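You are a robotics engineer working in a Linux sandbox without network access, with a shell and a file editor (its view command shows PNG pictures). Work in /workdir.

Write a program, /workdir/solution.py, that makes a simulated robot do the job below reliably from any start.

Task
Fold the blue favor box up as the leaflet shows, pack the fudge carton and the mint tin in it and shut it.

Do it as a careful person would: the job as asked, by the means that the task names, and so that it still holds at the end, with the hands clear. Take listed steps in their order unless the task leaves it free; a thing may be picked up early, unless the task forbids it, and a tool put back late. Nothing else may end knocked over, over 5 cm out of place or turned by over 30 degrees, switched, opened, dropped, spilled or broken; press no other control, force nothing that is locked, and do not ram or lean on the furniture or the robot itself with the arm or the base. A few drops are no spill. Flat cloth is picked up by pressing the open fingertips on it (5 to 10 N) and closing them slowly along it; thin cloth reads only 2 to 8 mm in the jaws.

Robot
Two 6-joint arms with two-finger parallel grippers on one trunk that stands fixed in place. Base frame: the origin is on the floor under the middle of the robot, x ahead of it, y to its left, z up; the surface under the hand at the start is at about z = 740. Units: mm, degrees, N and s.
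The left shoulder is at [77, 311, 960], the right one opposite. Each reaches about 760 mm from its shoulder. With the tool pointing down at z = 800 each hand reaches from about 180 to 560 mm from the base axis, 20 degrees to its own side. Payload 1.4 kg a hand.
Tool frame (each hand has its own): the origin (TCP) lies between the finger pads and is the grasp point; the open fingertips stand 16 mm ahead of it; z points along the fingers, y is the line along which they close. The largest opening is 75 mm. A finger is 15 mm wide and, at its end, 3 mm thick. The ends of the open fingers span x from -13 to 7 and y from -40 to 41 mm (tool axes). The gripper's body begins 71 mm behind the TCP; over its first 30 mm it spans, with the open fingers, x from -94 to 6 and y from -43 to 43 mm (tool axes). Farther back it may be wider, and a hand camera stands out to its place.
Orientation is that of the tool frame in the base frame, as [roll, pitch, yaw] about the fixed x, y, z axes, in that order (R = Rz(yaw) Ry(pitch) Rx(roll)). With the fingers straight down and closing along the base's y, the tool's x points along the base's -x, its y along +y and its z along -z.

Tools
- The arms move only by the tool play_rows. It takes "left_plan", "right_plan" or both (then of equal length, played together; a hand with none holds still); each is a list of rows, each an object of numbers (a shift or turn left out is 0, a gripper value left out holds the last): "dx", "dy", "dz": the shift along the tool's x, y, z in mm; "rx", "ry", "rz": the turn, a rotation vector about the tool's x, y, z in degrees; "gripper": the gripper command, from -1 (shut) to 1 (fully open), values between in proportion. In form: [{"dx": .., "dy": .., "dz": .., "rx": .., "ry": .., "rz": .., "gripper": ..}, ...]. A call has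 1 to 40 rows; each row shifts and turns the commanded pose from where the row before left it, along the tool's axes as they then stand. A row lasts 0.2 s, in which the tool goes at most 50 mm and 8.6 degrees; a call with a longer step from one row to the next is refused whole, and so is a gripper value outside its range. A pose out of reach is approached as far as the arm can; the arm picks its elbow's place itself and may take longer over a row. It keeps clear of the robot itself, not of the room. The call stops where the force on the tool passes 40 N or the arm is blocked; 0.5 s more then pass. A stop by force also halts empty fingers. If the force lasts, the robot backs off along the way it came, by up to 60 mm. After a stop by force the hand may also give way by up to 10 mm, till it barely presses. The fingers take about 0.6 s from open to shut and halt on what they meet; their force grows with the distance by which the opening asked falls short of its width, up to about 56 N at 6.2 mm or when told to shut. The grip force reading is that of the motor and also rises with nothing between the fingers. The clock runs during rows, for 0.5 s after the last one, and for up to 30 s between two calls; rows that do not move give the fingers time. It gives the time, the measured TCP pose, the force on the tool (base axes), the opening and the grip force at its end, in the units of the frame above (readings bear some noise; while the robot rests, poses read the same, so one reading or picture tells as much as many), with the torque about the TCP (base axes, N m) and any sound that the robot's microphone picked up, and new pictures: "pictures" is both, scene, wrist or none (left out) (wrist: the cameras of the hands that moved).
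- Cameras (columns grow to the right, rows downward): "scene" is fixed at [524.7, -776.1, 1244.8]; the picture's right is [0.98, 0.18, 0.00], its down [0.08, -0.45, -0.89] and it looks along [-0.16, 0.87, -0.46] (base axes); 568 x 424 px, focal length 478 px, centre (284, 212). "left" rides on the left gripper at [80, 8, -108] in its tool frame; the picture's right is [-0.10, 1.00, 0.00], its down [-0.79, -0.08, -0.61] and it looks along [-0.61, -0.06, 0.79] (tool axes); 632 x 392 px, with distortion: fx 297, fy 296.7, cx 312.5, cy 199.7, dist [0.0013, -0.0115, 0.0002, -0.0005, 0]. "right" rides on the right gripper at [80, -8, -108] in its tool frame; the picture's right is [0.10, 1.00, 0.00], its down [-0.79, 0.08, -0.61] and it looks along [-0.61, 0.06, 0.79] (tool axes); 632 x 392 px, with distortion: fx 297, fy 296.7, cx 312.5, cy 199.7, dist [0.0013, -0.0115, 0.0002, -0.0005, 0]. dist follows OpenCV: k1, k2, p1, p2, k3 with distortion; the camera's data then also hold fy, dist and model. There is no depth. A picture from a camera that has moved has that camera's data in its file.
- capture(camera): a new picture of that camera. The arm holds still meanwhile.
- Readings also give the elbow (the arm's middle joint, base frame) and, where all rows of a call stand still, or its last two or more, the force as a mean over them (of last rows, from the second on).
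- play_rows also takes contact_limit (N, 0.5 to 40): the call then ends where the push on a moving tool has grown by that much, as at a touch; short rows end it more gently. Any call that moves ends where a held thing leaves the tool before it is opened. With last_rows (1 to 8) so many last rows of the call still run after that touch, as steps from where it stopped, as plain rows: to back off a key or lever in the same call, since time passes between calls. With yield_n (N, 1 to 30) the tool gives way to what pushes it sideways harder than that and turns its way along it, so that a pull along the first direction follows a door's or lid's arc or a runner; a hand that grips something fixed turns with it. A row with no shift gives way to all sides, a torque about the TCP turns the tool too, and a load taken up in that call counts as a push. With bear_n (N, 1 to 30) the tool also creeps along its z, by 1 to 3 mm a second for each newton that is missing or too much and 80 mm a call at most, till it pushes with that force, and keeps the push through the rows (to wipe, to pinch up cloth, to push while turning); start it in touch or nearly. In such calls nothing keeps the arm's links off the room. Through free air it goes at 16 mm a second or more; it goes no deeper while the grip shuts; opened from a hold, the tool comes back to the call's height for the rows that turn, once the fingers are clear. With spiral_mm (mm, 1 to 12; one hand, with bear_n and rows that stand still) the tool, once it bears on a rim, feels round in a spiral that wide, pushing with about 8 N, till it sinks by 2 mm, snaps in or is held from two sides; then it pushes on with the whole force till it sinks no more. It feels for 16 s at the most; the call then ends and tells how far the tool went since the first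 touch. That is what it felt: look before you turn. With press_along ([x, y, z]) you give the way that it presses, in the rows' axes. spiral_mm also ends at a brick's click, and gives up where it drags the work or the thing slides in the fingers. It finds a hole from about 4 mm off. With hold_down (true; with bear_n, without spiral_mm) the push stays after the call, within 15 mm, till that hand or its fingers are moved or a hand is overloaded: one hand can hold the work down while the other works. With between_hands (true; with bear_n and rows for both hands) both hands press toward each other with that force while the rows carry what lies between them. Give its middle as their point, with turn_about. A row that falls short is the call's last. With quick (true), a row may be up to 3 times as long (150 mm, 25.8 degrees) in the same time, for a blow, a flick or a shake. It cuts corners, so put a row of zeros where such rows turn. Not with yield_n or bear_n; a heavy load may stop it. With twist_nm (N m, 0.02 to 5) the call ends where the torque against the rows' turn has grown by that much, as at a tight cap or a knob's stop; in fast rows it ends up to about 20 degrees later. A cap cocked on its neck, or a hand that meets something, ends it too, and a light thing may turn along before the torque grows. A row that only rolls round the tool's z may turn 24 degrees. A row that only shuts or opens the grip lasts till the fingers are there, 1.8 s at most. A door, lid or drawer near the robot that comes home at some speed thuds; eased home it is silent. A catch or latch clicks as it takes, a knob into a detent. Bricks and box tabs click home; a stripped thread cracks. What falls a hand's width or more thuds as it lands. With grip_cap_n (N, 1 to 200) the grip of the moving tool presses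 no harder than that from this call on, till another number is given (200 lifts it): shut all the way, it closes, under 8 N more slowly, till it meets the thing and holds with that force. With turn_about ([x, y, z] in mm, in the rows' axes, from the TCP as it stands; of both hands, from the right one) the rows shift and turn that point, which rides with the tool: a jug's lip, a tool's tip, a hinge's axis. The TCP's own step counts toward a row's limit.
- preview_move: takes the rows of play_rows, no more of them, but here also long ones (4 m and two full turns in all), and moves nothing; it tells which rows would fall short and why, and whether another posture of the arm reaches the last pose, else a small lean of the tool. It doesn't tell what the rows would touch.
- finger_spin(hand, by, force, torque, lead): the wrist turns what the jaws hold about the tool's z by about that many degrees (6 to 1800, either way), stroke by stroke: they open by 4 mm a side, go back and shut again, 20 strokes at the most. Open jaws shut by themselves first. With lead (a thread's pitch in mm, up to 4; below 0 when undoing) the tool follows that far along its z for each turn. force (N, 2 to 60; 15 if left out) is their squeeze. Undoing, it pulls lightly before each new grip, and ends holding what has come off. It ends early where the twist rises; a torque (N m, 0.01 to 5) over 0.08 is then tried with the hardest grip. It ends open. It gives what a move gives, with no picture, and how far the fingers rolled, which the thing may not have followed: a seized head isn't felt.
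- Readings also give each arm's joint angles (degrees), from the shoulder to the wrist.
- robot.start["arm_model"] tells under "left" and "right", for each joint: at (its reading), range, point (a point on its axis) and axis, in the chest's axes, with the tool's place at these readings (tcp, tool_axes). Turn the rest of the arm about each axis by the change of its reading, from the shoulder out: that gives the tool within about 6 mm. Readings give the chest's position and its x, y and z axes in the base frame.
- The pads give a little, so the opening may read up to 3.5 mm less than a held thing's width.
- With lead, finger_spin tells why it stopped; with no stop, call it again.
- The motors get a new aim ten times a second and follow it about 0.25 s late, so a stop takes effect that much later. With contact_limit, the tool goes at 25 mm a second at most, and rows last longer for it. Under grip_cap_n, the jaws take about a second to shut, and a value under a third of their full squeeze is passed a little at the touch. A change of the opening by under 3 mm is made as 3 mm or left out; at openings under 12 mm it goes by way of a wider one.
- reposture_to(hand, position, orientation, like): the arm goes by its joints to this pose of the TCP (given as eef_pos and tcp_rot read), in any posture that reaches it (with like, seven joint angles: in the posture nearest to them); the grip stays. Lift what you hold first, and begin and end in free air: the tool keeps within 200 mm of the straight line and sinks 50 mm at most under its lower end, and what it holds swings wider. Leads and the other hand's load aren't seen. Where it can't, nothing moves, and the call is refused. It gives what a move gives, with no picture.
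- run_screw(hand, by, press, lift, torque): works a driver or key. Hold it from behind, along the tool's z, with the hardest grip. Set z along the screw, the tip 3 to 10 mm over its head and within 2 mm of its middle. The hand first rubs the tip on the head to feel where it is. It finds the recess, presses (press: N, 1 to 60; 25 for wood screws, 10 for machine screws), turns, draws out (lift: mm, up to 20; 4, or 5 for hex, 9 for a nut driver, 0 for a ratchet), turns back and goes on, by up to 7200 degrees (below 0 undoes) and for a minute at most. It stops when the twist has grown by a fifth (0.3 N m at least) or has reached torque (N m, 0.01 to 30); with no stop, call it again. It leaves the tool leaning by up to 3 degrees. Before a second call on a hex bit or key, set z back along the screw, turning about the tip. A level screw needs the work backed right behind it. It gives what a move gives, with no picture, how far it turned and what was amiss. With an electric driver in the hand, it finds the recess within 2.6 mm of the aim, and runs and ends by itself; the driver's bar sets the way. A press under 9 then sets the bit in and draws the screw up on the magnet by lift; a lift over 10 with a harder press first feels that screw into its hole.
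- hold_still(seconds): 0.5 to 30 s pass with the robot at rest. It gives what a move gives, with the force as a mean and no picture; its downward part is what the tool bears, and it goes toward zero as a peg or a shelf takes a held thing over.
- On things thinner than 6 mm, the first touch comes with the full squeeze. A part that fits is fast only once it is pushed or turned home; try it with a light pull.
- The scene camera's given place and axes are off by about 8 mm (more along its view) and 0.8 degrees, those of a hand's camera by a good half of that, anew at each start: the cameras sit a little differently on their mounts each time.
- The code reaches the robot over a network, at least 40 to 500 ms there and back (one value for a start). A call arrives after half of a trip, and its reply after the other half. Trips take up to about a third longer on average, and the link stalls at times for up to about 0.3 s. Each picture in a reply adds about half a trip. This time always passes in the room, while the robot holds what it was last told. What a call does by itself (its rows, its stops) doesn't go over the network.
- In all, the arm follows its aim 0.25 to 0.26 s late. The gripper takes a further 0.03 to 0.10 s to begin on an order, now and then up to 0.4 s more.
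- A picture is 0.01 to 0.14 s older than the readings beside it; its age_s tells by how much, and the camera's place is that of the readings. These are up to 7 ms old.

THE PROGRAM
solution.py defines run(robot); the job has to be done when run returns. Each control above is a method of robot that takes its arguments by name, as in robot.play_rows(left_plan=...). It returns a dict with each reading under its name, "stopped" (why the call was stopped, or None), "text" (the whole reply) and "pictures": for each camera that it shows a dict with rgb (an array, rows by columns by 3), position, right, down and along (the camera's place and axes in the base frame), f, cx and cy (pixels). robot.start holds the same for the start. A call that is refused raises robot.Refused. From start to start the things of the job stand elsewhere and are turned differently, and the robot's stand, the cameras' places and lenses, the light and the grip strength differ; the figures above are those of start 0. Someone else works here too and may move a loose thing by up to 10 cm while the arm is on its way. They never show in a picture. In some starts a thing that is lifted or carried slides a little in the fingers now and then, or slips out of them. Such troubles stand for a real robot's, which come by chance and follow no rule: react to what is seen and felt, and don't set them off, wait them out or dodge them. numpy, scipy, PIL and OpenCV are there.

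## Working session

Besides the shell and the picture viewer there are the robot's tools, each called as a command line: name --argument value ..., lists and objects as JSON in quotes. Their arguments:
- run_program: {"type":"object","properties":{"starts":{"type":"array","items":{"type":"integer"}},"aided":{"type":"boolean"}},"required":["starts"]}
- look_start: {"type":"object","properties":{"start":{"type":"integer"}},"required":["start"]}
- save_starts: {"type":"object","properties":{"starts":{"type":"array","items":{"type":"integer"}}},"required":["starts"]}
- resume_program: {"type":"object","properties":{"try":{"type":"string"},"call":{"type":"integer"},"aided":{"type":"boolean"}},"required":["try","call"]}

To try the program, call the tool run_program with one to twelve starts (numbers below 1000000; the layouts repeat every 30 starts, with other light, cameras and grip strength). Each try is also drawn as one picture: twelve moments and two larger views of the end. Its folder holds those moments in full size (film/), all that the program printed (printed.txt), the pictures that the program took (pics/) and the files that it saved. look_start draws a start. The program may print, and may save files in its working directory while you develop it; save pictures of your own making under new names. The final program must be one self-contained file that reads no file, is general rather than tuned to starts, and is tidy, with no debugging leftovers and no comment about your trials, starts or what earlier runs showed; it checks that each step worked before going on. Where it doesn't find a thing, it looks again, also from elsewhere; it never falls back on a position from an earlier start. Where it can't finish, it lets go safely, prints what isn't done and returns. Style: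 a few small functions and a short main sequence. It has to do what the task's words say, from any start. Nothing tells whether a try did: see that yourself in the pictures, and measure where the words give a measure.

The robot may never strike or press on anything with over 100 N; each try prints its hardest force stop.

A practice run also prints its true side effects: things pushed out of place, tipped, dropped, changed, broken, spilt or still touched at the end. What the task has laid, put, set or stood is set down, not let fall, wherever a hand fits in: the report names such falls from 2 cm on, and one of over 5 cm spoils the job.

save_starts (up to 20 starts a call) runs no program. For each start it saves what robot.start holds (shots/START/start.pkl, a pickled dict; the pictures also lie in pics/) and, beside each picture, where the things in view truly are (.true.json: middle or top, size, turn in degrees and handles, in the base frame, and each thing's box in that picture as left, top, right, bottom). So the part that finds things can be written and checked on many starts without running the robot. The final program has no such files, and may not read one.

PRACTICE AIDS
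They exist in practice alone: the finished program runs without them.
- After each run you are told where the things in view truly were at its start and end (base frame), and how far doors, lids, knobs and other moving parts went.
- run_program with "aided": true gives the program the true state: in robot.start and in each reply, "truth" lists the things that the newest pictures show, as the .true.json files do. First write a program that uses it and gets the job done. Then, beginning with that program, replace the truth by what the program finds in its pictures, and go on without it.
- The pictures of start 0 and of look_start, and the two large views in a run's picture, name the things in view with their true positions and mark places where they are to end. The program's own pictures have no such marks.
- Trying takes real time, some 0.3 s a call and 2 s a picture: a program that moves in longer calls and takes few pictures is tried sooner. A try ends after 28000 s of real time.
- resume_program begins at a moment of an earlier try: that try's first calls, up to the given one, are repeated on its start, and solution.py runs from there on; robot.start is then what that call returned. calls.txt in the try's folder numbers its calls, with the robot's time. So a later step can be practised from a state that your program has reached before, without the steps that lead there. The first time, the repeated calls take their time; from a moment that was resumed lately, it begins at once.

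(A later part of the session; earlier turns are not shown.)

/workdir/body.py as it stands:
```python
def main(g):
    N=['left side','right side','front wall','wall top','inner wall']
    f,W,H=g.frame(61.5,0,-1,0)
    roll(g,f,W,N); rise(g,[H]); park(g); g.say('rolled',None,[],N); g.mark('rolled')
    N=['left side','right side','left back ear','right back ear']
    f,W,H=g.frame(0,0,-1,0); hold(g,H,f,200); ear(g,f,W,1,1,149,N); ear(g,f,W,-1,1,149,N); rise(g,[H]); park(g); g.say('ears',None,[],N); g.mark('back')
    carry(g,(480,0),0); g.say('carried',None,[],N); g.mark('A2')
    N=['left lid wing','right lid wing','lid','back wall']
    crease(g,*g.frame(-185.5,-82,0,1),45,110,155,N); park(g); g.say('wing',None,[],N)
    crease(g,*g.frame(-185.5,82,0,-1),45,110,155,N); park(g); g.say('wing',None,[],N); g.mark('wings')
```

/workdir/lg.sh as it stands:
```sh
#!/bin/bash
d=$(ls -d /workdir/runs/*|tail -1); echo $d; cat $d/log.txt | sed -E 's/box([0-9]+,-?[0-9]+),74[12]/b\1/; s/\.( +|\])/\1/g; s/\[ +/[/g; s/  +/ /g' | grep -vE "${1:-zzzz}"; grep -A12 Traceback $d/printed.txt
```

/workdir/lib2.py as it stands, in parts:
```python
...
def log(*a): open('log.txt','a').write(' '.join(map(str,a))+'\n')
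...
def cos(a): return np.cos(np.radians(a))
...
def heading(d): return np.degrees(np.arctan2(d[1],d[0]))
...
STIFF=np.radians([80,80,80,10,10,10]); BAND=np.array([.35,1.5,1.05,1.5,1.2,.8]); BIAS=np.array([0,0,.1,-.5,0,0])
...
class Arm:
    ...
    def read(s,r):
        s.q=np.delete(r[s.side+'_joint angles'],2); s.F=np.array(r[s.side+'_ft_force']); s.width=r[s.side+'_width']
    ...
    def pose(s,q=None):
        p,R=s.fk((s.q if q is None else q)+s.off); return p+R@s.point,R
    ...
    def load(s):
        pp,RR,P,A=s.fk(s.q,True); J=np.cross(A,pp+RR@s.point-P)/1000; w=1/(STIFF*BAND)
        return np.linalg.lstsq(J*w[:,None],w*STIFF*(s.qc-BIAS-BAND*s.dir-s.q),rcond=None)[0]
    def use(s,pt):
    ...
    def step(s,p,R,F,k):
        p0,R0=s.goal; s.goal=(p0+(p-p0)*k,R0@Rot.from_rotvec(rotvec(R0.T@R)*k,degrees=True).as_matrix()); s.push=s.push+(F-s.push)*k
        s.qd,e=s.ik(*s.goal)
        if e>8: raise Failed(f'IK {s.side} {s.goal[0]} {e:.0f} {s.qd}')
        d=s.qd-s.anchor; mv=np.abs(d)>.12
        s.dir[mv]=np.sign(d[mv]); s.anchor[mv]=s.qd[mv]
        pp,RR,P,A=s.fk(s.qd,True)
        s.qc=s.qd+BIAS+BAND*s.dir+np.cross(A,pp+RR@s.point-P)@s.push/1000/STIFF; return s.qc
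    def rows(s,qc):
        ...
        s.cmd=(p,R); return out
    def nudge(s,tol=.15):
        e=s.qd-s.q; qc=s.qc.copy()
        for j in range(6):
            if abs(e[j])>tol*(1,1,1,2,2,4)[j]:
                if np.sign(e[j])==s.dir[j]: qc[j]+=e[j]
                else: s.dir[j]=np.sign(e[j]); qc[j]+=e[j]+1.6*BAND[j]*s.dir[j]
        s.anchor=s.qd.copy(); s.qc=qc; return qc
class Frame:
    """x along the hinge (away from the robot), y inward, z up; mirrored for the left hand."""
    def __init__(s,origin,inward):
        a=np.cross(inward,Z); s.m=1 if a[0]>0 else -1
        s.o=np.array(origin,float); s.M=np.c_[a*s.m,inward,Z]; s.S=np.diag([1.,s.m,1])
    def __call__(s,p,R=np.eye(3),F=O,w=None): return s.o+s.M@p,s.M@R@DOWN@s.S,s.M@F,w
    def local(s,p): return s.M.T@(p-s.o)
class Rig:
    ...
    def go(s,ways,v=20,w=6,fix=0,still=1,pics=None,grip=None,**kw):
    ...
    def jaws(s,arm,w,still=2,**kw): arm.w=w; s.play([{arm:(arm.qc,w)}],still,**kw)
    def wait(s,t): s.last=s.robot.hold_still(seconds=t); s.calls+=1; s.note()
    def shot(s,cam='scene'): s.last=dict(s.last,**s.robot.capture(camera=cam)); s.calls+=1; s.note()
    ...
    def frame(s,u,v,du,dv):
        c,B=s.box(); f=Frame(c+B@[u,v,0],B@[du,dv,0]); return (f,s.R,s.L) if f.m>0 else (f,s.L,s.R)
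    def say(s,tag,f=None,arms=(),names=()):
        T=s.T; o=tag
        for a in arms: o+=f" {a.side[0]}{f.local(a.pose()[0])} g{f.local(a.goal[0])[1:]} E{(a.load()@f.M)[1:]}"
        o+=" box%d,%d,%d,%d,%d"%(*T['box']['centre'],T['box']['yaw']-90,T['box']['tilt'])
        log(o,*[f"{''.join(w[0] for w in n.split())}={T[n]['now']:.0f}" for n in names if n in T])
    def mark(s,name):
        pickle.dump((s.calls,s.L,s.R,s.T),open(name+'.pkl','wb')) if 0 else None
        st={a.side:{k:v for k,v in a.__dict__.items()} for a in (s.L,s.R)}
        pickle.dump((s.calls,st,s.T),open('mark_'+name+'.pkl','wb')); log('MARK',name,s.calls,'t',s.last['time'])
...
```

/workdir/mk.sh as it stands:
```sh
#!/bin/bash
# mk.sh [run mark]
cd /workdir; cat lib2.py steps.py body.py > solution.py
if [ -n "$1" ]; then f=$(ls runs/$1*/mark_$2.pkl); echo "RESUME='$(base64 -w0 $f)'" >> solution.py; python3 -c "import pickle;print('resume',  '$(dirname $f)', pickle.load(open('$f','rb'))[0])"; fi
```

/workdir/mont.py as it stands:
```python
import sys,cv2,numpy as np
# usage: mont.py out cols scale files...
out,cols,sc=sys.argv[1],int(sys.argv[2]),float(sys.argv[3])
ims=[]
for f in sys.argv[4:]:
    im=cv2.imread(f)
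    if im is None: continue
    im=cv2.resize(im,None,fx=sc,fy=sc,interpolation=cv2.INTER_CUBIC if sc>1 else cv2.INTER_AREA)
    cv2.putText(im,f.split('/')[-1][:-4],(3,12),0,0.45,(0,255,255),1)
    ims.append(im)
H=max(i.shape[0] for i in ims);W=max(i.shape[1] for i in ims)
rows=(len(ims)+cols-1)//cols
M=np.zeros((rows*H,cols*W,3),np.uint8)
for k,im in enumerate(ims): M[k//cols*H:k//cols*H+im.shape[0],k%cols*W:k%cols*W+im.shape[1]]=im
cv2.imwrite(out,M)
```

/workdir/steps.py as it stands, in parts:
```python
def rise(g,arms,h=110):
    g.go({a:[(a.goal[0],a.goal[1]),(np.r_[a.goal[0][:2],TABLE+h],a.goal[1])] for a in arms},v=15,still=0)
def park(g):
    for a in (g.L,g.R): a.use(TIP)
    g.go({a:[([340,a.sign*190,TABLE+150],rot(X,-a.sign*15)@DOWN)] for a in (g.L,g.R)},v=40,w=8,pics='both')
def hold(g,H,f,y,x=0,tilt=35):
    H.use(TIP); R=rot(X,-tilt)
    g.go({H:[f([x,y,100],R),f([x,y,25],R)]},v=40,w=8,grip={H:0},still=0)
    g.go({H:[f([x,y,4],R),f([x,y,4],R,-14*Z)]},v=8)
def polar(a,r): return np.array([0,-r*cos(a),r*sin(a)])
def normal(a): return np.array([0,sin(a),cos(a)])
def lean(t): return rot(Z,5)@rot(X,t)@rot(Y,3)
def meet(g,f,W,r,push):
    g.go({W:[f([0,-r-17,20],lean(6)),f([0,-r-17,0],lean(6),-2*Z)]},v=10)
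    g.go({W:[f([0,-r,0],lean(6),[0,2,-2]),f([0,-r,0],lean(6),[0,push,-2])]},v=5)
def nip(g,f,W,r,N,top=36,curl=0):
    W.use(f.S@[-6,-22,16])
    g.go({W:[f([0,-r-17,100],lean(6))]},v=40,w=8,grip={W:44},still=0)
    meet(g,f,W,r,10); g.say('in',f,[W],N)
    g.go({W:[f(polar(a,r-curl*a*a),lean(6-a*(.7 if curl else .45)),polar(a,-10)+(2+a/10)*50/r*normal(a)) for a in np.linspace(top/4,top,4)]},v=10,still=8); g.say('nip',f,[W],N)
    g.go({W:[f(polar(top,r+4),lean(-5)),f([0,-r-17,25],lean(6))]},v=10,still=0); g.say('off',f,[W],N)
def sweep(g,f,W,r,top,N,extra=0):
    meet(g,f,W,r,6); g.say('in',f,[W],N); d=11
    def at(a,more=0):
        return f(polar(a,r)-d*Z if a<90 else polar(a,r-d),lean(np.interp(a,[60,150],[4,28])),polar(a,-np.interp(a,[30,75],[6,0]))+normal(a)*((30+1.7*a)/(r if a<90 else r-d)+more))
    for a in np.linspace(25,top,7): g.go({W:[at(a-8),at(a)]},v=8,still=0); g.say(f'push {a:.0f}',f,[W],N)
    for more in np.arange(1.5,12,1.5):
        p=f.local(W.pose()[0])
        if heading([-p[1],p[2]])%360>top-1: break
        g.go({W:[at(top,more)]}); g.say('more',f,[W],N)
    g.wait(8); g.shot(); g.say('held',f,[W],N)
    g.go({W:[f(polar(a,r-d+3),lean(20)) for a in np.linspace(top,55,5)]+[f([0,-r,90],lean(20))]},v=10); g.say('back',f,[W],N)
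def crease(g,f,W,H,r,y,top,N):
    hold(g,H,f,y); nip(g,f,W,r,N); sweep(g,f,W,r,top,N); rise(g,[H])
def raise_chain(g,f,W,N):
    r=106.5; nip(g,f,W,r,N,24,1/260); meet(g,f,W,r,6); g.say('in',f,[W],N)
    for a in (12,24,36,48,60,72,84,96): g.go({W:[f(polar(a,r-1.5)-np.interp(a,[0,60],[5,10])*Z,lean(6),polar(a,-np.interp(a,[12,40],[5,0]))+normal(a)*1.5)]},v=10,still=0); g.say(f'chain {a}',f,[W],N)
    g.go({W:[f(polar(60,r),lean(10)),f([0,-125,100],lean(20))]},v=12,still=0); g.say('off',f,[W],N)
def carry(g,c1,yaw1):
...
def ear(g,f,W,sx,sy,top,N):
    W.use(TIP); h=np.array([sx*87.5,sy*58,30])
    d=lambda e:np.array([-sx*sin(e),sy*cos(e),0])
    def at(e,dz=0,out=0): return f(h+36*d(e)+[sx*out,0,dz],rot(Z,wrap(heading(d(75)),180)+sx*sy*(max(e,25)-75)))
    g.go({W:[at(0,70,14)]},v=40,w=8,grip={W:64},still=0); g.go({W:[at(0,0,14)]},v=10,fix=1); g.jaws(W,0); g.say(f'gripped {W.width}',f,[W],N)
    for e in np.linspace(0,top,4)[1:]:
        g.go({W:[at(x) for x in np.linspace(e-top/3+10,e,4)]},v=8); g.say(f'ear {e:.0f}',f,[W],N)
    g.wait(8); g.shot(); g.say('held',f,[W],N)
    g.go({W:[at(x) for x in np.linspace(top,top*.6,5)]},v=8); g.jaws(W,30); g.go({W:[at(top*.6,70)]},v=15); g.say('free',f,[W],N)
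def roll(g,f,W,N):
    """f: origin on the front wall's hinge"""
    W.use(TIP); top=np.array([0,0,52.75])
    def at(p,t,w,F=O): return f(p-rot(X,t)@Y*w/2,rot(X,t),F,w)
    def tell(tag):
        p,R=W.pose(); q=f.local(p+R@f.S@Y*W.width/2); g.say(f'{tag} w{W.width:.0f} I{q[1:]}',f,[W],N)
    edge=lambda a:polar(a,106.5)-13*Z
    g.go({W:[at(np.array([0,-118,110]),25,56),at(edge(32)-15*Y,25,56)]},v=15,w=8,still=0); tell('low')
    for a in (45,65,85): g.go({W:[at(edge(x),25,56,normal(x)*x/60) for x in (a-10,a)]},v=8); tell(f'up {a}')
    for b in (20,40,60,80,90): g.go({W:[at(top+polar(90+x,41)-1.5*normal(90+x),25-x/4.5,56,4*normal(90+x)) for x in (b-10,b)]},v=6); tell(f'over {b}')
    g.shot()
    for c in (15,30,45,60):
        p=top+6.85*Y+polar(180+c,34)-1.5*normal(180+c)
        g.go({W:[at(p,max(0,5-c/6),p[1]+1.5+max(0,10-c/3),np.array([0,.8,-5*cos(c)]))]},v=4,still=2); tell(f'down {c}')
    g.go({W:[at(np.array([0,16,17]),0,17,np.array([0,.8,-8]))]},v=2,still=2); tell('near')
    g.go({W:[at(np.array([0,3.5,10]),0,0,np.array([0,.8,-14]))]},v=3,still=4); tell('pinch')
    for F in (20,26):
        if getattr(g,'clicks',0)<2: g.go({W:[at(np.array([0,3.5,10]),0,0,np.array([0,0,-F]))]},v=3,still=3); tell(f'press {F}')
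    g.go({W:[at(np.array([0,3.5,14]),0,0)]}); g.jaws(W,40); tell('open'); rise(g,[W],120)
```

```bash
cd /workdir && python3 - <<'E'
import pickle,numpy as np
np.set_printoptions(precision=0,suppress=True,linewidth=200)
st,L=pickle.load(open('runs/044_start0/log.pkl','rb'))
for i,l in enumerate(L):
    r=l['r']; T={t['name']:t for t in r.get('truth',[])}
    if 24<=i<36 or 62<=i<68 or 84<=i<90: print(i,*[f"{np.array(r[s+'_eef_pos'])} {np.array(r[s+'_ft_force'])} {np.delete(r[s+'_joint angles'],2)-l['qc'][k]}" for k,s in enumerate(('left','right'))],np.array(T['blue favor box']['centre']) if 'blue favor box' in T else '')
E
ls runs/044_start0/pics | grep png | tr '\n' ' '
```

```text
24 [339. 192. 902.] [ 5. -2. -0.] [ 0.  2. -1. -1.  1.  1.] [ 332. -127.  776.] [ 0. -0.  2.] [-0. -1. -0.  3.  1. -1.] [347.  80. 741.]
25 [339. 192. 902.] [ 5. -2.  1.] [ 0.  2. -1. -1.  1.  1.] [ 338. -126.  754.] [ 2. -2. 16.] [-0. -4. -2.  1. -7.  1.] [347.  80. 742.]
26 [452. -24. 857.] [-9.  6. -2.] [-0. -1.  1. -3. -2. -3.] [ 338. -126.  754.] [ 2. -2. 16.] [-1. -4. -2.  1. -8.  1.] [347.  80. 742.]
27 [448. -20. 786.] [ 2. -0.  3.] [-0. -1. -1.  1. -1. -1.] [ 338. -126.  754.] [ 2. -2. 16.] [-1. -4. -2.  1. -8.  1.] [347.  80. 742.]
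28 [444. -18. 783.] [ 6. -3. -0.] [-0.  1. -0. -1. -1. -1.] [ 338. -126.  754.] [ 2. -2. 17.] [-1. -4. -2.  1. -8.  1.] [347.  80. 742.]
29 [431. -14. 786.] [ 0. -0.  0.] [-0.  1. -0.  2. -2. -1.] [ 340. -125.  754.] [ 1. -1. 15.] [-1. -3. -2.  0. -8.  1.] [359.  82. 742.]
30 [414.  -6. 785.] [-3.  4. -1.] [-1. -1.  1. -3.  0.  1.] [ 339. -125.  754.] [ 2.  0. 16.] [-1. -3. -2.  0. -8.  1.] [359.  82. 742.]
31 [406.  19. 785.] [-6.  4. -0.] [-0. -1.  0. -2.  0.  2.] [ 339. -125.  754.] [-0. -1. 14.] [-0. -3. -2.  0. -8.  1.] [358.  82. 745.]
32 [437.  24. 784.] [ 9. -9. -2.] [-0.  2. -2. -5. -1.  9.] [ 335. -120.  754.] [ 0.  2. 13.] [ 0. -3. -2.  0. -9.  2.] [394.  85. 743.]
33 [438.  25. 784.] [ 8. -6. -2.] [-0.  2. -2. -5. -1.  6.] [ 334. -120.  754.] [-1.  2. 15.] [ 0. -3. -2.  0. -9.  2.] [395.  85. 743.]
34 [438.  25. 784.] [ 8. -6. -2.] [-0.  2. -2. -5. -1.  6.] [ 334. -120.  754.] [-1.  2. 15.] [ 0. -3. -2.  0. -9.  2.] [395.  85. 743.]
35 [418.  10. 786.] [ 7. -6.  0.] [ 0.  2. -2. -2.  1. -1.] [ 332. -120.  754.] [ 1.  1. 15.] [ 0. -3. -2.  1. -9.  2.] [377.  88. 742.]
62 [282.  40. 777.] [1. 1. 2.] [ 0. -1. -0.  4.  1. -0.] [ 341. -186.  905.] [-5. -0.  0.] [-0. -1.  0.  2.  1. -1.] [484.   4. 742.]
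63 [286.  37. 757.] [-1.  4. 20.] [-0. -4. -2. -1. -8.  2.] [ 342. -186.  905.] [-5. -2. -0.] [-0. -1. -0.  2.  1. -1.] [485.   3. 742.]
64 [286.  37. 757.] [ 0.  3. 19.] [-0. -4. -2. -1. -8.  2.] [ 292. -116.  855.] [-0. -0.  2.] [-0. -0. -2.  2. -2. -2.] [485.   3. 742.]
65 [287.  37. 757.] [-0.  3. 20.] [-0. -4. -2. -2. -8.  2.] [ 285. -121.  757.] [0. 0. 9.] [-0. -2. -1.  3. -1. -1.] [485.   3. 742.]
66 [286.  37. 757.] [ 0.  2. 20.] [-0. -4. -2. -2. -8.  2.] [290. -94. 759.] [-4. -9.  2.] [-1. -1.  2.  7.  7. -2.] [485.   3. 742.]
67 [286.  37. 757.] [ 0.  3. 20.] [-0. -4. -2. -2. -8.  2.] [288. -76. 782.] [ -4. -14.   5.] [-2. -1.  3. 10.  6. -2.] [485.   3. 742.]
84 [338. 190. 901.] [-4. -1. -1.] [ 0. -1.  1. -1. -1.  1.] [291. -29. 757.] [ 1.  4. 13.] [ 0. -4. -3. -3. -7.  3.] [482.  -2. 742.]
85 [283. 119. 855.] [1. 0. 2.] [ 0. -1. -0.  2. -2. -1.] [291. -30. 757.] [ 2.  4. 13.] [ 0. -4. -3. -3. -7.  3.] [482.  -2. 742.]
86 [281. 121. 759.] [-0. -0. 10.] [ 0. -2. -0.  3. -1. -0.] [291. -30. 757.] [ 1.  3. 14.] [ 0. -4. -3. -3. -7.  3.] [482.  -2. 742.]
87 [287.  86. 761.] [-3.  6.  4.] [-1. -1.  2.  6.  4. -1.] [291. -30. 757.] [ 2.  4. 14.] [ 0. -4. -3. -3. -7.  3.] [482.  -2. 742.]
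88 [287.  70. 780.] [-6. 13.  3.] [-2. -1.  3.  8.  4. -2.] [292. -32. 757.] [ 1.  1. 16.] [ 0. -4. -3. -3. -7.  3.] [483.  -6. 742.]
89 [286. 121. 783.] [ 4. -4. -2.] [ 1.  2. -1.  2.  2.  2.] [292. -32. 757.] [ 0.  2. 17.] [ 0. -4. -3. -3. -7.  3.] [483.  -6. 742.]
155_scene.png 169_left.png 169_right.png 169_scene.png 181_scene.png 194_scene.png 199_left.png 199_right.png 199_scene.png 210_left.png 210_right.png 210_scene.png 229_scene.png 232_left.png 232_right.png 232_scene.png 251_scene.png 254_left.png 254_right.png 254_scene.png 
```

```bash
cd /workdir && sed -E 's/box([0-9]+,-?[0-9]+),74[12]/b\1/; s/\.( +|\])/\1/g; s/\[ +/[/g; s/  +/ /g' runs/038_start0/log.txt | head -16; python3 mont.py v/m.png 2 1 runs/044_start0/pics/181_scene.png runs/044_start0/pics/199_left.png
```

```text
gripped 2.2 l[79 -95 35] F[-1 -1 4] b349,81,89,0 ls=86 rs=86 lfe=25 rfe=-11
ear 50 l[61 -84 33] F[-6 -3 3] b349,81,89,0 ls=91 rs=86 lfe=50 rfe=-11
ear 100 l[54 -54 33] F[5 2 2] b349,81,89,0 ls=92 rs=86 lfe=100 rfe=-11
ear 150 l[71 -28 35] F[4 1 3] b349,81,89,0 ls=92 rs=86 lfe=150 rfe=-11
held l[72 -27 35] F[3 2 1] b349,81,89,0 ls=92 rs=86 lfe=151 rfe=-11
free l[53 -59 96] F[-0 -1 -3] b349,81,89,0 ls=88 rs=86 lfe=90 rfe=-11
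gripped 2.0 l[-78 -89 38] F[3 2 -3] box346,83,743,-269,2 ls=88 rs=85 lfe=89 rfe=24
ear 50 l[-63 -81 31] F[-4 -3 3] b346,83,-269,0 ls=88 rs=90 lfe=89 rfe=50
ear 100 l[-55 -53 32] F[-5 -3 3] b346,83,-269,0 ls=88 rs=90 lfe=89 rfe=99
ear 150 l[-70 -27 33] F[2 5 2] b346,83,-269,0 ls=88 rs=89 lfe=89 rfe=149
held l[-70 -27 33] F[3 4 1] b346,83,-269,0 ls=88 rs=89 lfe=89 rfe=150
free l[-48 -57 99] F[0 0 -2] b346,83,-269,0 ls=88 rs=86 lfe=89 rfe=89
ears b346,83,-269,0 ls=88 rs=86 lfe=89 rfe=89 fw=0 wt=-0 iw=-0
MARK ears 92 t 206.7
in l[-5 -103 -1] F[-5 -11 6] b346,83,-269,0 fw=-0 wt=-0 iw=-0
nip l[-3 -85 44] F[-6 -12 4] b346,80,-270,0 fw=7 wt=23 iw=15
```

View /workdir/v/m.png

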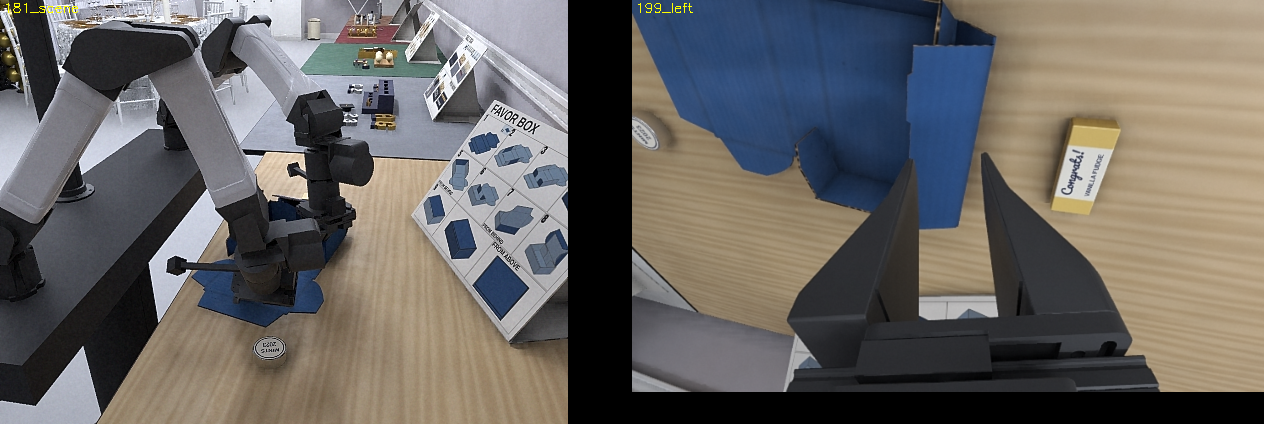

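```bash
cd /workdir && python3 - <<'E'
s=open('steps.py').read()
a=s.index("    for c in (15,30,45,60):")
s=s[:a]+'''    for c in (15,30,45):
        p=top+6.85*Y+polar(180+c,36)-1.5*normal(180+c)
        g.go({W:[at(p,max(0,5-c/6),p[1]+1.5+max(0,10-c/3),np.array([0,.8,-5*cos(c)]))]},v=4,still=2); tell(f'down {c}')
    g.go({W:[at(np.array([0,22,24]),0,23,np.array([0,.8,-1]))]},v=2,still=2); tell('near')
    g.go({W:[at(np.array([0,3.5,25]),0,0,np.array([0,.8,1]))]},v=3,still=4); tell('pinch')
    g.jaws(W,0,grip_cap_n=10); tell(f'cap {g.last[W.side+"_gripper_force"]}')
    for F in (10,16,22,26):
        if getattr(g,'clicks',0)<2 or F==22: g.go({W:[at(np.array([0,3.5,20]),0,0,np.array([0,0,-F]))]},v=3,still=3); tell(f'press {F}')
    g.go({W:[at(np.array([0,3.5,18]),0,0)]}); g.jaws(W,40,grip_cap_n=200); tell('open'); rise(g,[W],120)
'''
s=s.replace("g.go({W:[at(0,0,14)]},v=10,fix=1); g.jaws(W,0); g.say(f'gripped {W.width}',f,[W],N)","g.go({W:[at(0,0,14)]},v=10,fix=1); g.go({W:[at(25)[:3]+(0,)]},v=4,still=3); g.say(f'gripped {W.width}',f,[W],N)")
s=s.replace("""    for e in np.linspace(0,top,4)[1:]:
        g.go({W:[at(x) for x in np.linspace(e-top/3+10,e,4)]},v=8); g.say(f'ear {e:.0f}',f,[W],N)""","""    for e0,e in ((25,100),(100,120),(120,130),(130,140),(140,top)):
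        g.go({W:[at(x) for x in np.linspace(e0,e,2+(e-e0)//15)[1:]]},v=8); g.say(f'ear {e:.0f} {(W.qc-W.q)[5]:.1f}',f,[W],N)""")
s=s.replace("h=np.array([sx*87.5,sy*58,30])","h=np.array([sx*87.5,sy*58,34])")
open('steps.py','w').write(s)
s=open('body.py').read()
s=s[:s.index("    carry(")]
open('body.py','w').write(s)
E
./mk.sh 039 lifted
```

```text
resume runs/039_start0 110
```

resume_program --try "runs/039_start0" --call 110 --aided true

```text
start 0: the program ran to its end; ended at 360 s after 56 calls; force stops 0; side effects: none; picture: runs/045_start0/film.png
truly, at the start (base frame, mm): blue favor box middle [403.0, -22.0, 741.0], turned 106.0 degrees; fudge carton middle [449.0, 230.0, 749.0], turned -125.0 degrees; blue favor box inside top [401.0, -22.0, 743.0], turned 106.0 degrees; mint tin middle [407.0, -253.0, 749.0], turned -165.0 degrees; blue favor box left lid wing middle [264.0, -165.0, 741.0], turned to 0.0 degrees (shut 90.0, open 0.0); blue favor box left back ear middle [349.0, -153.0, 741.0], turned to 0.0 degrees (shut 90.0, open 0.0); blue favor box lid middle [240.0, -67.0, 741.0], turned to -0.0 degrees (shut 90.0, open 0.0); blue favor box back wall middle [319.0, -45.0, 741.0], turned to -0.0 degrees (shut 90.0, open 0.0); blue favor box left side middle [433.0, -130.0, 741.0], turned to -0.0 degrees (shut 90.0, open 0.0); blue favor box lid flap middle [165.0, -88.0, 741.0], turned to -0.0 degrees (shut 90.0, open 0.0); blue favor box right lid wing middle [210.0, 29.0, 741.0], turned to 0.0 degrees (shut 90.0, open 0.0); blue favor box left front ear middle [517.0, -106.0, 741.0], turned to -0.0 degrees (shut 90.0, open 0.0); blue favor box right back ear middle [289.0, 63.0, 741.0], turned to 0.0 degrees (shut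 90.0, open 0.0); blue favor box front wall middle [487.0, 1.0, 741.0], turned to -0.0 degrees (shut 90.0, open 0.0); blue favor box right side middle [373.0, 86.0, 741.0], turned to -0.0 degrees (shut 90.0, open 0.0); blue favor box wall top middle [515.0, 9.0, 741.0], turned to -0.0 degrees (shut 90.0, open 0.0)
truly, at the end (base frame, mm): blue favor box middle [386.0, 86.0, 742.0], turned 169.0 degrees; fudge carton middle [424.0, 273.0, 749.0], turned 177.0 degrees; blue favor box inside top [386.0, 85.0, 743.0], turned 169.0 degrees; mint tin middle [407.0, -253.0, 749.0], turned -165.0 degrees; blue favor box wall top middle [398.0, 144.0, 793.0], turned to 83.1 degrees (shut 90.0, open 0.0); blue favor box right front ear middle [341.0, 155.0, 768.0], turned to 89.7 degrees (shut 90.0, open 0.0); blue favor box front wall middle [398.0, 147.0, 767.0], turned to 89.5 degrees (shut 90.0, open 0.0); blue favor box inner wall middle [397.0, 140.0, 768.0], turned to 96.1 degrees (shut 90.0, open 0.0); blue favor box lid flap middle [340.0, -156.0, 742.0], turned to 1.3 degrees (shut 90.0, open 0.0); blue favor box right side middle [301.0, 103.0, 767.0], turned to 88.8 degrees (shut 90.0, open 0.0); blue favor box left front ear middle [454.0, 133.0, 768.0], turned to 89.7 degrees (shut 90.0, open 0.0); blue favor box lid middle [355.0, -80.0, 741.0], turned to 0.6 degrees (shut 90.0, open 0.0); blue favor box left lid wing middle [453.0, -102.0, 742.0], turned to 0.2 degrees (shut 90.0, open 0.0); blue favor box right lid wing middle [255.0, -64.0, 742.0], turned to 0.2 degrees (shut 90.0, open 0.0); blue favor box left side middle [472.0, 70.0, 767.0], turned to 88.8 degrees (shut 90.0, open 0.0); blue favor box right back ear middle [281.0, 19.0, 768.0], turned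 to -7.5 degrees (shut 90.0, open 0.0)
truly, parts that move: blue favor box left lid wing turns from 90 (shut) to 0 (open) degrees: 0 at the start, 0 to 0.2 on the way, 0.2 at the end; blue favor box left back ear turns from 90 (shut) to 0 (open) degrees: 0 at the start, -31.2 to 126 on the way, 74.1 at the end; blue favor box lid turns from 90 (shut) to 0 (open) degrees: -0 at the start, -0.1 to 5.1 on the way, 0.6 at the end; blue favor box back wall turns from 90 (shut) to 0 (open) degrees: -0 at the start, -4 to 5.2 on the way, -0.8 at the end; blue favor box left side turns from 90 (shut) to 0 (open) degrees: -0 at the start, -0 to 90.2 on the way, 88.8 at the end; blue favor box lid flap turns from 90 (shut) to 0 (open) degrees: -0 at the start, -0 to 1.3 on the way, 1.3 at the end; blue favor box right lid wing turns from 90 (shut) to 0 (open) degrees: 0 at the start, 0 to 0.2 on the way, 0.2 at the end; blue favor box left front ear turns from 90 (shut) to 0 (open) degrees: -0 at the start, -0 to 96.3 on the way, 89.7 at the end
```

```bash
cd /workdir && ./lg.sh '^(low|up|over|down [13])'
```

```text
/workdir/runs/045_start0
down 45 w35 I[33 27] l[2 16 27] g[16 28] E[1 -4] b346,80,-270,0 ls=90 rs=90 fw=91 wt=94 iw=40
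lost
near w23 I[21 23] l[3 10 23] g[10 24] E[1 0] b347,80,-270,0 ls=90 rs=90 fw=90 wt=97 iw=58
pinch w8 I[8 26] l[3 4 26] g[4 25] E[1 1] b347,80,-270,0 ls=88 rs=89 fw=90 wt=70 iw=110
cap 14.4 w9 I[9 26] l[2 4 26] g[4 25] E[1 1] b347,80,-270,0 ls=88 rs=89 fw=90 wt=71 iw=110
SOUND heard: click, click
press 10 w9 I[7 22] l[2 2 22] g[4 20] E[0 -11] b347,80,-270,0 ls=89 rs=89 fw=90 wt=80 iw=100
press 22 w9 I[6 6] l[3 2 6] g[4 20] E[-0 -14] b347,80,-270,0 ls=89 rs=89 fw=90 wt=84 iw=97
open w40 I[22 7] l[3 2 7] g[4 18] E[-0 6] b347,80,-270,0 ls=89 rs=89 fw=90 wt=83 iw=96
rolled b347,80,-270,0 ls=89 rs=89 fw=90 wt=83 iw=96
MARK rolled 134 t 283.2
gripped 2.1 l[80 88 25] g[91 34] E[0 2] b355,81,88,0 ls=90 rs=89 lbe=22 rbe=-11
ear 100 -3.8 l[66 58 28] g[52 34] E[-1 3] box361,83,747,87,1 ls=88 rs=89 lbe=93 rbe=-11
ear 120 -5.1 l[78 52 31] g[40 34] E[-2 2] box375,86,751,83,2 ls=88 rs=89 lbe=107 rbe=-11
ear 130 -6.8 l[83 50 32] g[35 34] E[-2 1] box380,87,752,82,3 ls=88 rs=89 lbe=114 rbe=-11
ear 140 -8.3 l[89 50 32] g[30 34] E[-3 1] box386,86,753,80,3 ls=89 rs=89 lbe=119 rbe=-11
ear 149 -10.7 l[93 49 30] g[27 34] E[-4 4] box389,86,749,79,4 ls=89 rs=89 lbe=123 rbe=-11
held l[94 49 30] g[27 34] E[-3 4] box390,86,751,78,4 ls=89 rs=89 lbe=126 rbe=-11
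free l[56 51 98] g[58 104] E[1 4] b387,86,79,0 ls=89 rs=89 lbe=74 rbe=-11
gripped 0.0 l[-71 84 47] g[91 34] E[1 -7] box387,86,747,79,5 ls=89 rs=89 lbe=74 rbe=-7
ear 100 0.1 l[-60 79 48] g[52 34] E[-4 -4] box387,86,747,79,5 ls=89 rs=89 lbe=74 rbe=-3
ear 120 0.4 l[-55 74 51] g[40 34] E[-4 -5] b387,86,79,0 ls=89 rs=89 lbe=74 rbe=2
ear 130 1.1 l[-54 52 41] g[35 34] E[-2 -3] b387,86,79,0 ls=89 rs=89 lbe=74 rbe=-9
ear 140 0.8 l[-55 49 40] g[30 34] E[-2 -3] b387,86,79,0 ls=89 rs=89 lbe=74 rbe=-17
ear 149 0.6 l[-58 49 40] g[27 34] E[-3 -1] b387,86,79,0 ls=89 rs=89 lbe=74 rbe=-18
held l[-58 49 40] g[27 34] E[-4 -0] b387,86,79,0 ls=89 rs=89 lbe=74 rbe=-17
free l[-54 64 102] g[58 104] E[-1 -2] b386,86,79,0 ls=89 rs=89 lbe=74 rbe=-8
ears b386,86,79,0 ls=89 rs=89 lbe=74 rbe=-8
MARK back 166 t 359.9
```

```bash
cd /workdir
python3 - <<'E'
import pickle,glob,numpy as np
exec(open('lib2.py').read())
np.set_printoptions(precision=2,suppress=True)
# lag statistics in free air from the logs
ST=pickle.load(open('shots/0/start.pkl','rb')); A=[Arm(ST,'left'),Arm(ST,'right')]
rows=[]
for d in sorted(glob.glob('runs/0[2-4]*/log.pkl')):
    if d[5:8] in ('041','042','043'): continue
    try: st,L=pickle.load(open(d,'rb'))
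    except Exception as e: continue
    for p,l in zip(L,L[1:]):
        if 'qd' not in l or l['r'].get('stopped'): continue
        for k,s in enumerate(('left','right')):
            q=np.delete(l['r'][s+'_joint angles'],2); q0=np.delete(p['r'][s+'_joint angles'],2)
            pos=np.array(l['r'][s+'_eef_pos'])
            if pos[2]>835 and np.abs(l['qc'][k]-l['qd'][k]).max()<2.5:
                rows.append((k,q,q-q0,l['qc'][k]-q,np.hypot(*(pos-A[k].pt[0])[:2])))
print(len(rows))
for k in (0,1):
  for j in range(6):
    o=''
    for sg in (1,-1):
        D=np.array([(r[4],r[3][j]) for r in rows if r[0]==k and r[2][j]*sg>2 and abs(r[3][j])<4])
        for lo,hi in ((0,330),(330,420),(420,600)):
            m=(D[:,0]>lo)&(D[:,0]<=hi); o+=f"  {np.median(D[m,1]):5.2f}({m.sum():2d})" if m.any() else '      -    '
        o+=' |'
    print(k,j,o)
E
```

```text
354
0 0    1.21( 4)   0.33( 7)   0.36( 2) |  -0.36(40)  -0.36( 3)      -     |
0 1    0.87( 5)   1.13( 5)   1.74( 2) |  -1.49(44)  -1.80(19)  -2.00( 6) |
0 2    0.53(28)  -0.04( 5)      -     |  -0.91(19)  -0.72(19)  -0.89( 8) |
0 3    1.54(29)   1.56(19)   2.28( 8) |  -1.44( 8)  -1.65( 3)      -     |
0 4    1.38(16)   1.70( 5)   1.50( 2) |  -1.42(27)  -1.23( 3)      -     |
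0 5    1.87( 9)   2.35( 2)   2.43( 2) |  -1.27(38)  -1.55( 8)      -     |
1 0    0.14( 9)      -          -     |  -0.26(25)  -0.23( 5)  -0.27( 1) |
1 1    1.10( 6)      -          -     |  -1.40(29)  -2.00(12)  -2.06(13) |
1 2    0.71(22)      -       0.56( 1) |  -1.00( 9)  -0.94(11)  -0.78(12) |
1 3    1.06(22)   1.87(12)   1.75(13) |  -1.34( 8)      -          -     |
1 4    1.18(29)      -       1.09( 1) |  -1.37( 6)  -1.94( 1)      -     |
1 5    0.61(13)      -          -     |  -0.96(22)  -0.90( 5)  -0.90( 1) |
```

```bash
cd /workdir && python3 - <<'E'
s=open('lib2.py').read()
s=s.replace("s.qc=s.qd+BIAS+BAND*s.dir+np.cross(A,pp+RR@s.point-P)@s.push/1000/STIFF; return s.qc","s.qc=s.qd+s.lead()+np.cross(A,pp+RR@s.point-P)@s.push/1000/STIFF; return s.qc")
s=s.replace("w*STIFF*(s.qc-BIAS-BAND*s.dir-s.q)","w*STIFF*(s.qc-s.lead()-s.q)")
a=s.index("    def nudge("); b=s.index("class Frame")
s=s[:a]+'''    def lead(s):
        if not hasattr(s,'lag'): s.lag=np.zeros((2,6))
        band=BAND.copy(); band[1]=.35+.0037*np.hypot(*(s.goal[0]-s.pt[0])[:2]); band[2]=.9
        return BIAS+band*s.dir+np.where(s.dir>0,s.lag[1],s.lag[0])
    def nudge(s,tol=.15):
        e=s.qd-s.q; old=s.lead(); k=(s.dir>0).astype(int),np.arange(6)
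        s.lag[k]=np.clip(s.lag[k]+e,-BAND,BAND); big=np.abs(e)>tol*np.array([1,1,1,2,2,4])
        s.dir[big]=np.sign(e[big]); s.anchor=s.qd.copy(); s.qc=s.qc+np.where(big,s.lead()-old,0); return s.qc
'''+s[b:]
open('lib2.py','w').write(s)
s=open('steps.py').read()
s=s.replace("h=np.array([sx*87.5,sy*58,34])","h=np.array([sx*87.5,sy*58,35]); r=46 if sx>0 else 40").replace("f(h+36*d(e)+","f(h+r*d(e)+")
s=s.replace("((25,100),(100,120),(120,130),(130,140),(140,top))","((25,100),(100,130),(130,top))")
open('steps.py','w').write(s)
open('body.py','w').write('''def main(g):
    N=['left side','right side','left back ear','right back ear']
    f,W,H=g.frame(0,0,-1,0); hold(g,H,f,200); ear(g,f,W,-1,1,149,N); f,W,H=g.frame(0,0,-1,0); ear(g,f,W,1,1,149,N); rise(g,[H]); park(g); g.say('ears',None,[],N); g.mark('back')
''')
E
./mk.sh 045 rolled
```

```text
resume runs/045_start0 134
```

resume_program --try "runs/045_start0" --call 134 --aided true

```text
start 0: the program ran to its end; ended at 357 s after 28 calls; force stops 0; side effects: none; picture: runs/046_start0/film.png
truly, at the start (base frame, mm): blue favor box middle [403.0, -22.0, 741.0], turned 106.0 degrees; fudge carton middle [449.0, 230.0, 749.0], turned -125.0 degrees; blue favor box inside top [401.0, -22.0, 743.0], turned 106.0 degrees; mint tin middle [407.0, -253.0, 749.0], turned -165.0 degrees; blue favor box left lid wing middle [264.0, -165.0, 741.0], turned to 0.0 degrees (shut 90.0, open 0.0); blue favor box left back ear middle [349.0, -153.0, 741.0], turned to 0.0 degrees (shut 90.0, open 0.0); blue favor box lid middle [240.0, -67.0, 741.0], turned to -0.0 degrees (shut 90.0, open 0.0); blue favor box back wall middle [319.0, -45.0, 741.0], turned to -0.0 degrees (shut 90.0, open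 0.0); blue favor box left side middle [433.0, -130.0, 741.0], turned to -0.0 degrees (shut 90.0, open 0.0); blue favor box lid flap middle [165.0, -88.0, 741.0], turned to -0.0 degrees (shut 90.0, open 0.0); blue favor box right lid wing middle [210.0, 29.0, 741.0], turned to 0.0 degrees (shut 90.0, open 0.0); blue favor box left front ear middle [517.0, -106.0, 741.0], turned to -0.0 degrees (shut 90.0, open 0.0); blue favor box right back ear middle [289.0, 63.0, 741.0], turned to 0.0 degrees (shut 90.0, open 0.0); blue favor box front wall middle [487.0, 1.0, 741.0], turned to -0.0 degrees (shut 90.0, open 0.0); blue favor box right side middle [373.0, 86.0, 741.0], turned to -0.0 degrees (shut 90.0, open 0.0); blue favor box wall top middle [515.0, 9.0, 741.0], turned to -0.0 degrees (shut 90.0, open 0.0)
truly, at the end (base frame, mm): blue favor box middle [350.0, 84.0, 742.0], turned 180.0 degrees; fudge carton middle [424.0, 273.0, 749.0], turned 177.0 degrees; blue favor box inside top [350.0, 83.0, 743.0], turned 180.0 degrees; mint tin middle [407.0, -253.0, 749.0], turned -165.0 degrees; blue favor box wall top middle [350.0, 143.0, 793.0], turned to 83.1 degrees (shut 90.0, open 0.0); blue favor box front wall middle [350.0, 146.0, 767.0], turned to 89.5 degrees (shut 90.0, open 0.0); blue favor box inner wall middle [350.0, 139.0, 768.0], turned to 96.1 degrees (shut 90.0, open 0.0); blue favor box right front ear middle [293.0, 143.0, 767.0], turned to 89.6 degrees (shut 90.0, open 0.0); blue favor box lid flap middle [348.0, -162.0, 742.0], turned to 0.3 degrees (shut 90.0, open 0.0); blue favor box lid middle [349.0, -85.0, 741.0], turned to 0.8 degrees (shut 90.0, open 0.0); blue favor box right side middle [263.0, 85.0, 768.0], turned to 90.5 degrees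 (shut 90.0, open 0.0); blue favor box left side middle [435.0, 84.0, 768.0], turned to 91.5 degrees (shut 90.0, open 0.0); blue favor box right lid wing middle [248.0, -87.0, 742.0], turned to 0.3 degrees (shut 90.0, open 0.0); blue favor box left lid wing middle [449.0, -88.0, 742.0], turned to 0.3 degrees (shut 90.0, open 0.0); blue favor box right back ear middle [291.0, 25.0, 767.0], turned to 86.6 degrees (shut 90.0, open 0.0); blue favor box left back ear middle [407.0, 25.0, 767.0], turned to 87.3 degrees (shut 90.0, open 0.0)
truly, parts that move: blue favor box left lid wing turns from 90 (shut) to 0 (open) degrees: 0 at the start, 0 to 0.3 on the way, 0.3 at the end; blue favor box left back ear turns from 90 (shut) to 0 (open) degrees: 0 at the start, -31.2 to 147 on the way, 87.3 at the end; blue favor box lid turns from 90 (shut) to 0 (open) degrees: -0 at the start, -0.1 to 2.2 on the way, 0.8 at the end; blue favor box back wall turns from 90 (shut) to 0 (open) degrees: -0 at the start, -2.9 to 0.4 on the way, -1.1 at the end; blue favor box left side turns from 90 (shut) to 0 (open) degrees: -0 at the start, -0 to 91.6 on the way, 91.5 at the end; blue favor box lid flap turns from 90 (shut) to 0 (open) degrees: -0 at the start, -0 to 0.3 on the way, 0.3 at the end; blue favor box right lid wing turns from 90 (shut) to 0 (open) degrees: 0 at the start, 0 to 0.3 on the way, 0.3 at the end; blue favor box left front ear turns from 90 (shut) to 0 (open) degrees: -0 at the start, -0 to 96.3 on the way, 89.6 at the end
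```

```bash
cd /workdir && ./lg.sh
```

```text
/workdir/runs/046_start0
gripped 2.0 l[-76 95 34] g[94 35] E[-1 0] box340,81,743,-268,1 ls=89 rs=89 lbe=-15 rbe=23
ear 100 0.9 l[-53 56 34] g[51 35] E[-1 3] b340,81,-268,0 ls=89 rs=90 lbe=-15 rbe=97
ear 130 1.4 l[-60 38 34] g[32 35] E[-2 3] b340,82,-268,0 ls=89 rs=90 lbe=-15 rbe=127
ear 149 1.8 l[-69 30 35] g[24 35] E[-2 3] b341,82,-268,0 ls=89 rs=90 lbe=-15 rbe=146
held l[-68 29 35] g[24 35] E[-2 2] b342,82,-268,0 ls=89 rs=90 lbe=-15 rbe=146
free l[-49 58 103] g[58 105] E[-0 3] b342,82,-269,0 ls=89 rs=90 lbe=-15 rbe=87
gripped 2.1 l[78 99 36] g[100 35] E[1 -1] b353,83,89,0 ls=91 rs=90 lbe=22 rbe=87
ear 100 -1.4 l[54 53 35] g[50 35] E[-0 -0] b350,84,89,0 ls=92 rs=90 lbe=97 rbe=87
ear 130 -1.6 l[62 33 35] g[28 35] E[-1 1] b350,84,90,1 ls=92 rs=90 lbe=127 rbe=87
ear 149 -1.5 l[72 23 35] g[19 35] E[-1 2] b350,84,90,1 ls=92 rs=90 lbe=147 rbe=87
held l[72 23 36] g[19 35] E[-0 2] box350,84,743,90,1 ls=92 rs=90 lbe=147 rbe=87
free l[43 55 103] g[58 105] E[0 2] b350,84,90,0 ls=92 rs=90 lbe=87 rbe=87
ears b350,84,90,0 ls=92 rs=90 lbe=87 rbe=87
MARK back 162 t 357.1
```

```bash
cd /workdir && python3 - <<'E'
s=open('steps.py').read()
a=s.index("def sweep("); b=s.index("def raise_chain")
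s=s[:a]+'''def sweep(g,f,W,r,top,M,N):
    z0=meet(g,f,W,r,6); g.say('in',f,[W],N); d=11
    def at(a,more=0):
        return f(polar(a,r)-d*Z if a<90 else polar(a,r-d)+(z0+3)*Z,lean(np.interp(a,[60,150],[4,28])),polar(a,-np.interp(a,[30,75],[6,0]))+normal(a)*M/(r if a<90 else r-d)-more*Z)
    for a in np.linspace(25,top-8,5): g.go({W:[at(a-20),at(a-10),at(a)][a<30:]},v=8,still=0); g.say(f'push {a:.0f}',f,[W],N)
    more=0
    for _ in range(6):
        g.go({W:[at(top,more)]},still=3); p=f.local(W.pose()[0])-(z0+3)*Z; a=heading([-p[1],p[2]])%360; g.say(f'more {more:.1f} {a:.0f}',f,[W],N)
        if a>top-1.5: break
        more+=min(4,.3*(top-a))
    g.wait(8); g.shot(); g.say('held',f,[W],N)
    g.go({W:[f(polar(a,r-d+3),lean(20)) for a in np.linspace(top,55,5)]+[f([0,-r,90],lean(20))]},v=10); g.say('back',f,[W],N)
def crease(g,f,W,H,r,y,top,M,N,x=0):
    hold(g,H,f,y,x); nip(g,f,W,r,N); sweep(g,f,W,r,top,M,N); rise(g,[H])
'''+s[b:]
s=s.replace("""lean(6),-2*Z)]},v=10)
""","""lean(6),-2*Z)]},v=10); z0=f.local(W.pose()[0])[2]
""").replace("""[0,push,-2])]},v=5)
""","""[0,push,-2])]},v=5); log('z0',round(z0,1)); return z0
""")
open('steps.py','w').write(s)
open('body.py','w').write('''def main(g):
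    carry(g,(480,0),0); g.say('carried'); g.mark('A2')
    N=['left lid wing','right lid wing']
    crease(g,*g.frame(-185.5,-82,0,1),45,92,155,90,N); park(g); g.say('wing',None,[],N)
    crease(g,*g.frame(-185.5,82,0,-1),45,92,155,90,N); park(g); g.say('wing',None,[],N); g.mark('wings')
    carry(g,(346,150),90); g.say('carried'); g.mark('B2'); N=['lid flap','lid']
    crease(g,*g.frame(-225.6,0,1,0),44.4,100,150,140,N,-20); park(g); g.say('flap',None,[],N); g.mark('flap')
''')
E
./mk.sh 046 back
```

```text
resume runs/046_start0 162
```

resume_program --try "runs/046_start0" --call 162 --aided true

```text
start 0: the program crashed; ended at 417 s after 29 calls; force stops 0; side effects: fv box lid is still touched; fv box left dust is still touched; picture: runs/047_start0/film.png
truly, at the start (base frame, mm): blue favor box middle [403.0, -22.0, 741.0], turned 106.0 degrees; fudge carton middle [449.0, 230.0, 749.0], turned -125.0 degrees; blue favor box inside top [401.0, -22.0, 743.0], turned 106.0 degrees; mint tin middle [407.0, -253.0, 749.0], turned -165.0 degrees; blue favor box left lid wing middle [264.0, -165.0, 741.0], turned to 0.0 degrees (shut 90.0, open 0.0); blue favor box left back ear middle [349.0, -153.0, 741.0], turned to 0.0 degrees (shut 90.0, open 0.0); blue favor box lid middle [240.0, -67.0, 741.0], turned to -0.0 degrees (shut 90.0, open 0.0); blue favor box back wall middle [319.0, -45.0, 741.0], turned to -0.0 degrees (shut 90.0, open 0.0); blue favor box left side middle [433.0, -130.0, 741.0], turned to -0.0 degrees (shut 90.0, open 0.0); blue favor box lid flap middle [165.0, -88.0, 741.0], turned to -0.0 degrees (shut 90.0, open 0.0); blue favor box right lid wing middle [210.0, 29.0, 741.0], turned to 0.0 degrees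 (shut 90.0, open 0.0); blue favor box left front ear middle [517.0, -106.0, 741.0], turned to -0.0 degrees (shut 90.0, open 0.0); blue favor box right back ear middle [289.0, 63.0, 741.0], turned to 0.0 degrees (shut 90.0, open 0.0); blue favor box front wall middle [487.0, 1.0, 741.0], turned to -0.0 degrees (shut 90.0, open 0.0); blue favor box right side middle [373.0, 86.0, 741.0], turned to -0.0 degrees (shut 90.0, open 0.0); blue favor box wall top middle [515.0, 9.0, 741.0], turned to -0.0 degrees (shut 90.0, open 0.0)
truly, at the end (base frame, mm): blue favor box middle [480.0, 4.0, 742.0], turned 90.0 degrees; fudge carton middle [424.0, 273.0, 749.0], turned 177.0 degrees; blue favor box inside top [478.0, 4.0, 743.0], turned 90.0 degrees; mint tin middle [407.0, -253.0, 749.0], turned -165.0 degrees; blue favor box left lid wing middle [308.0, -96.0, 744.0], turned to 9.3 degrees (shut 90.0, open 0.0); blue favor box lid middle [311.0, 4.0, 741.0], turned to 0.0 degrees (shut 90.0, open 0.0); blue favor box lid flap middle [233.0, 4.0, 741.0], turned to 0.2 degrees (shut 90.0, open 0.0); blue favor box right lid wing middle [308.0, 105.0, 742.0], turned to 0.3 degrees (shut 90.0, open 0.0); blue favor box back wall middle [393.0, 4.0, 741.0], turned to -0.0 degrees (shut 90.0, open 0.0); blue favor box right back ear middle [420.0, 62.0, 767.0], turned to 86.6 degrees (shut 90.0, open 0.0); blue favor box left back ear middle [420.0, -53.0, 766.0], turned to 87.1 degrees (shut 90.0, open 0.0); blue favor box left side middle [480.0, -82.0, 767.0], turned to 91.5 degrees (shut 90.0, open 0.0); blue favor box right side middle [480.0, 90.0, 767.0], turned to 90.4 degrees (shut 90.0, open 0.0); blue favor box inner wall middle [535.0, 4.0, 768.0], turned to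 96.1 degrees (shut 90.0, open 0.0); blue favor box wall top middle [538.0, 4.0, 793.0], turned to 83.1 degrees (shut 90.0, open 0.0); blue favor box front wall middle [542.0, 4.0, 767.0], turned to 89.5 degrees (shut 90.0, open 0.0)
truly, parts that move: blue favor box left lid wing turns from 90 (shut) to 0 (open) degrees: 0 at the start, 0 to 31.2 on the way, 9.3 at the end; blue favor box left back ear turns from 90 (shut) to 0 (open) degrees: 0 at the start, -14.9 to 147 on the way, 87.1 at the end; blue favor box lid turns from 90 (shut) to 0 (open) degrees: -0 at the start, -0.1 to 2.2 on the way, 0 at the end; blue favor box back wall turns from 90 (shut) to 0 (open) degrees: -0 at the start, -2.9 to 0.4 on the way, -0 at the end; blue favor box left side turns from 90 (shut) to 0 (open) degrees: -0 at the start, -0 to 91.6 on the way, 91.5 at the end; blue favor box lid flap turns from 90 (shut) to 0 (open) degrees: -0 at the start, -0 to 0.3 on the way, 0.2 at the end; blue favor box right lid wing turns from 90 (shut) to 0 (open) degrees: 0 at the start, 0 to 0.3 on the way, 0.3 at the end; blue favor box left front ear turns from 90 (shut) to 0 (open) degrees: -0 at the start, -0 to -0 on the way, -0 at the end
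Traceback (most recent call last):
  File "solution.py", line 161, in run
    try: main(g)
         ~~~~^^^
  File "solution.py", line 254, in main
    crease(g,*g.frame(-185.5,-82,0,1),45,92,155,90,N); park(g); g.say('wing',None,[],N)
    ~~~~~~^^^^^^^^^^^^^^^^^^^^^^^^^^^^^^^^^^^^^^^^^^^
  File "solution.py", line 198, in crease
    hold(g,H,f,y,x); nip(g,f,W,r,N); sweep(g,f,W,r,top,M,N); rise(g,[H])
                                     ~~~~~^^^^^^^^^^^^^^^^^
  File "solution.py", line 189, in sweep
    for a in np.linspace(25,top-8,5): g.go({W:[at(a-20),at(a-10),at(a)][a<30:]},v=8,still=0); g.say(f'push {a:.0f}',f,[W],N)
                                              ~~~~~~~~~~~~~~~~~~~~~~~~~^^^^^^^
TypeError: slice indices must be integers or None or have an __index__ method
```

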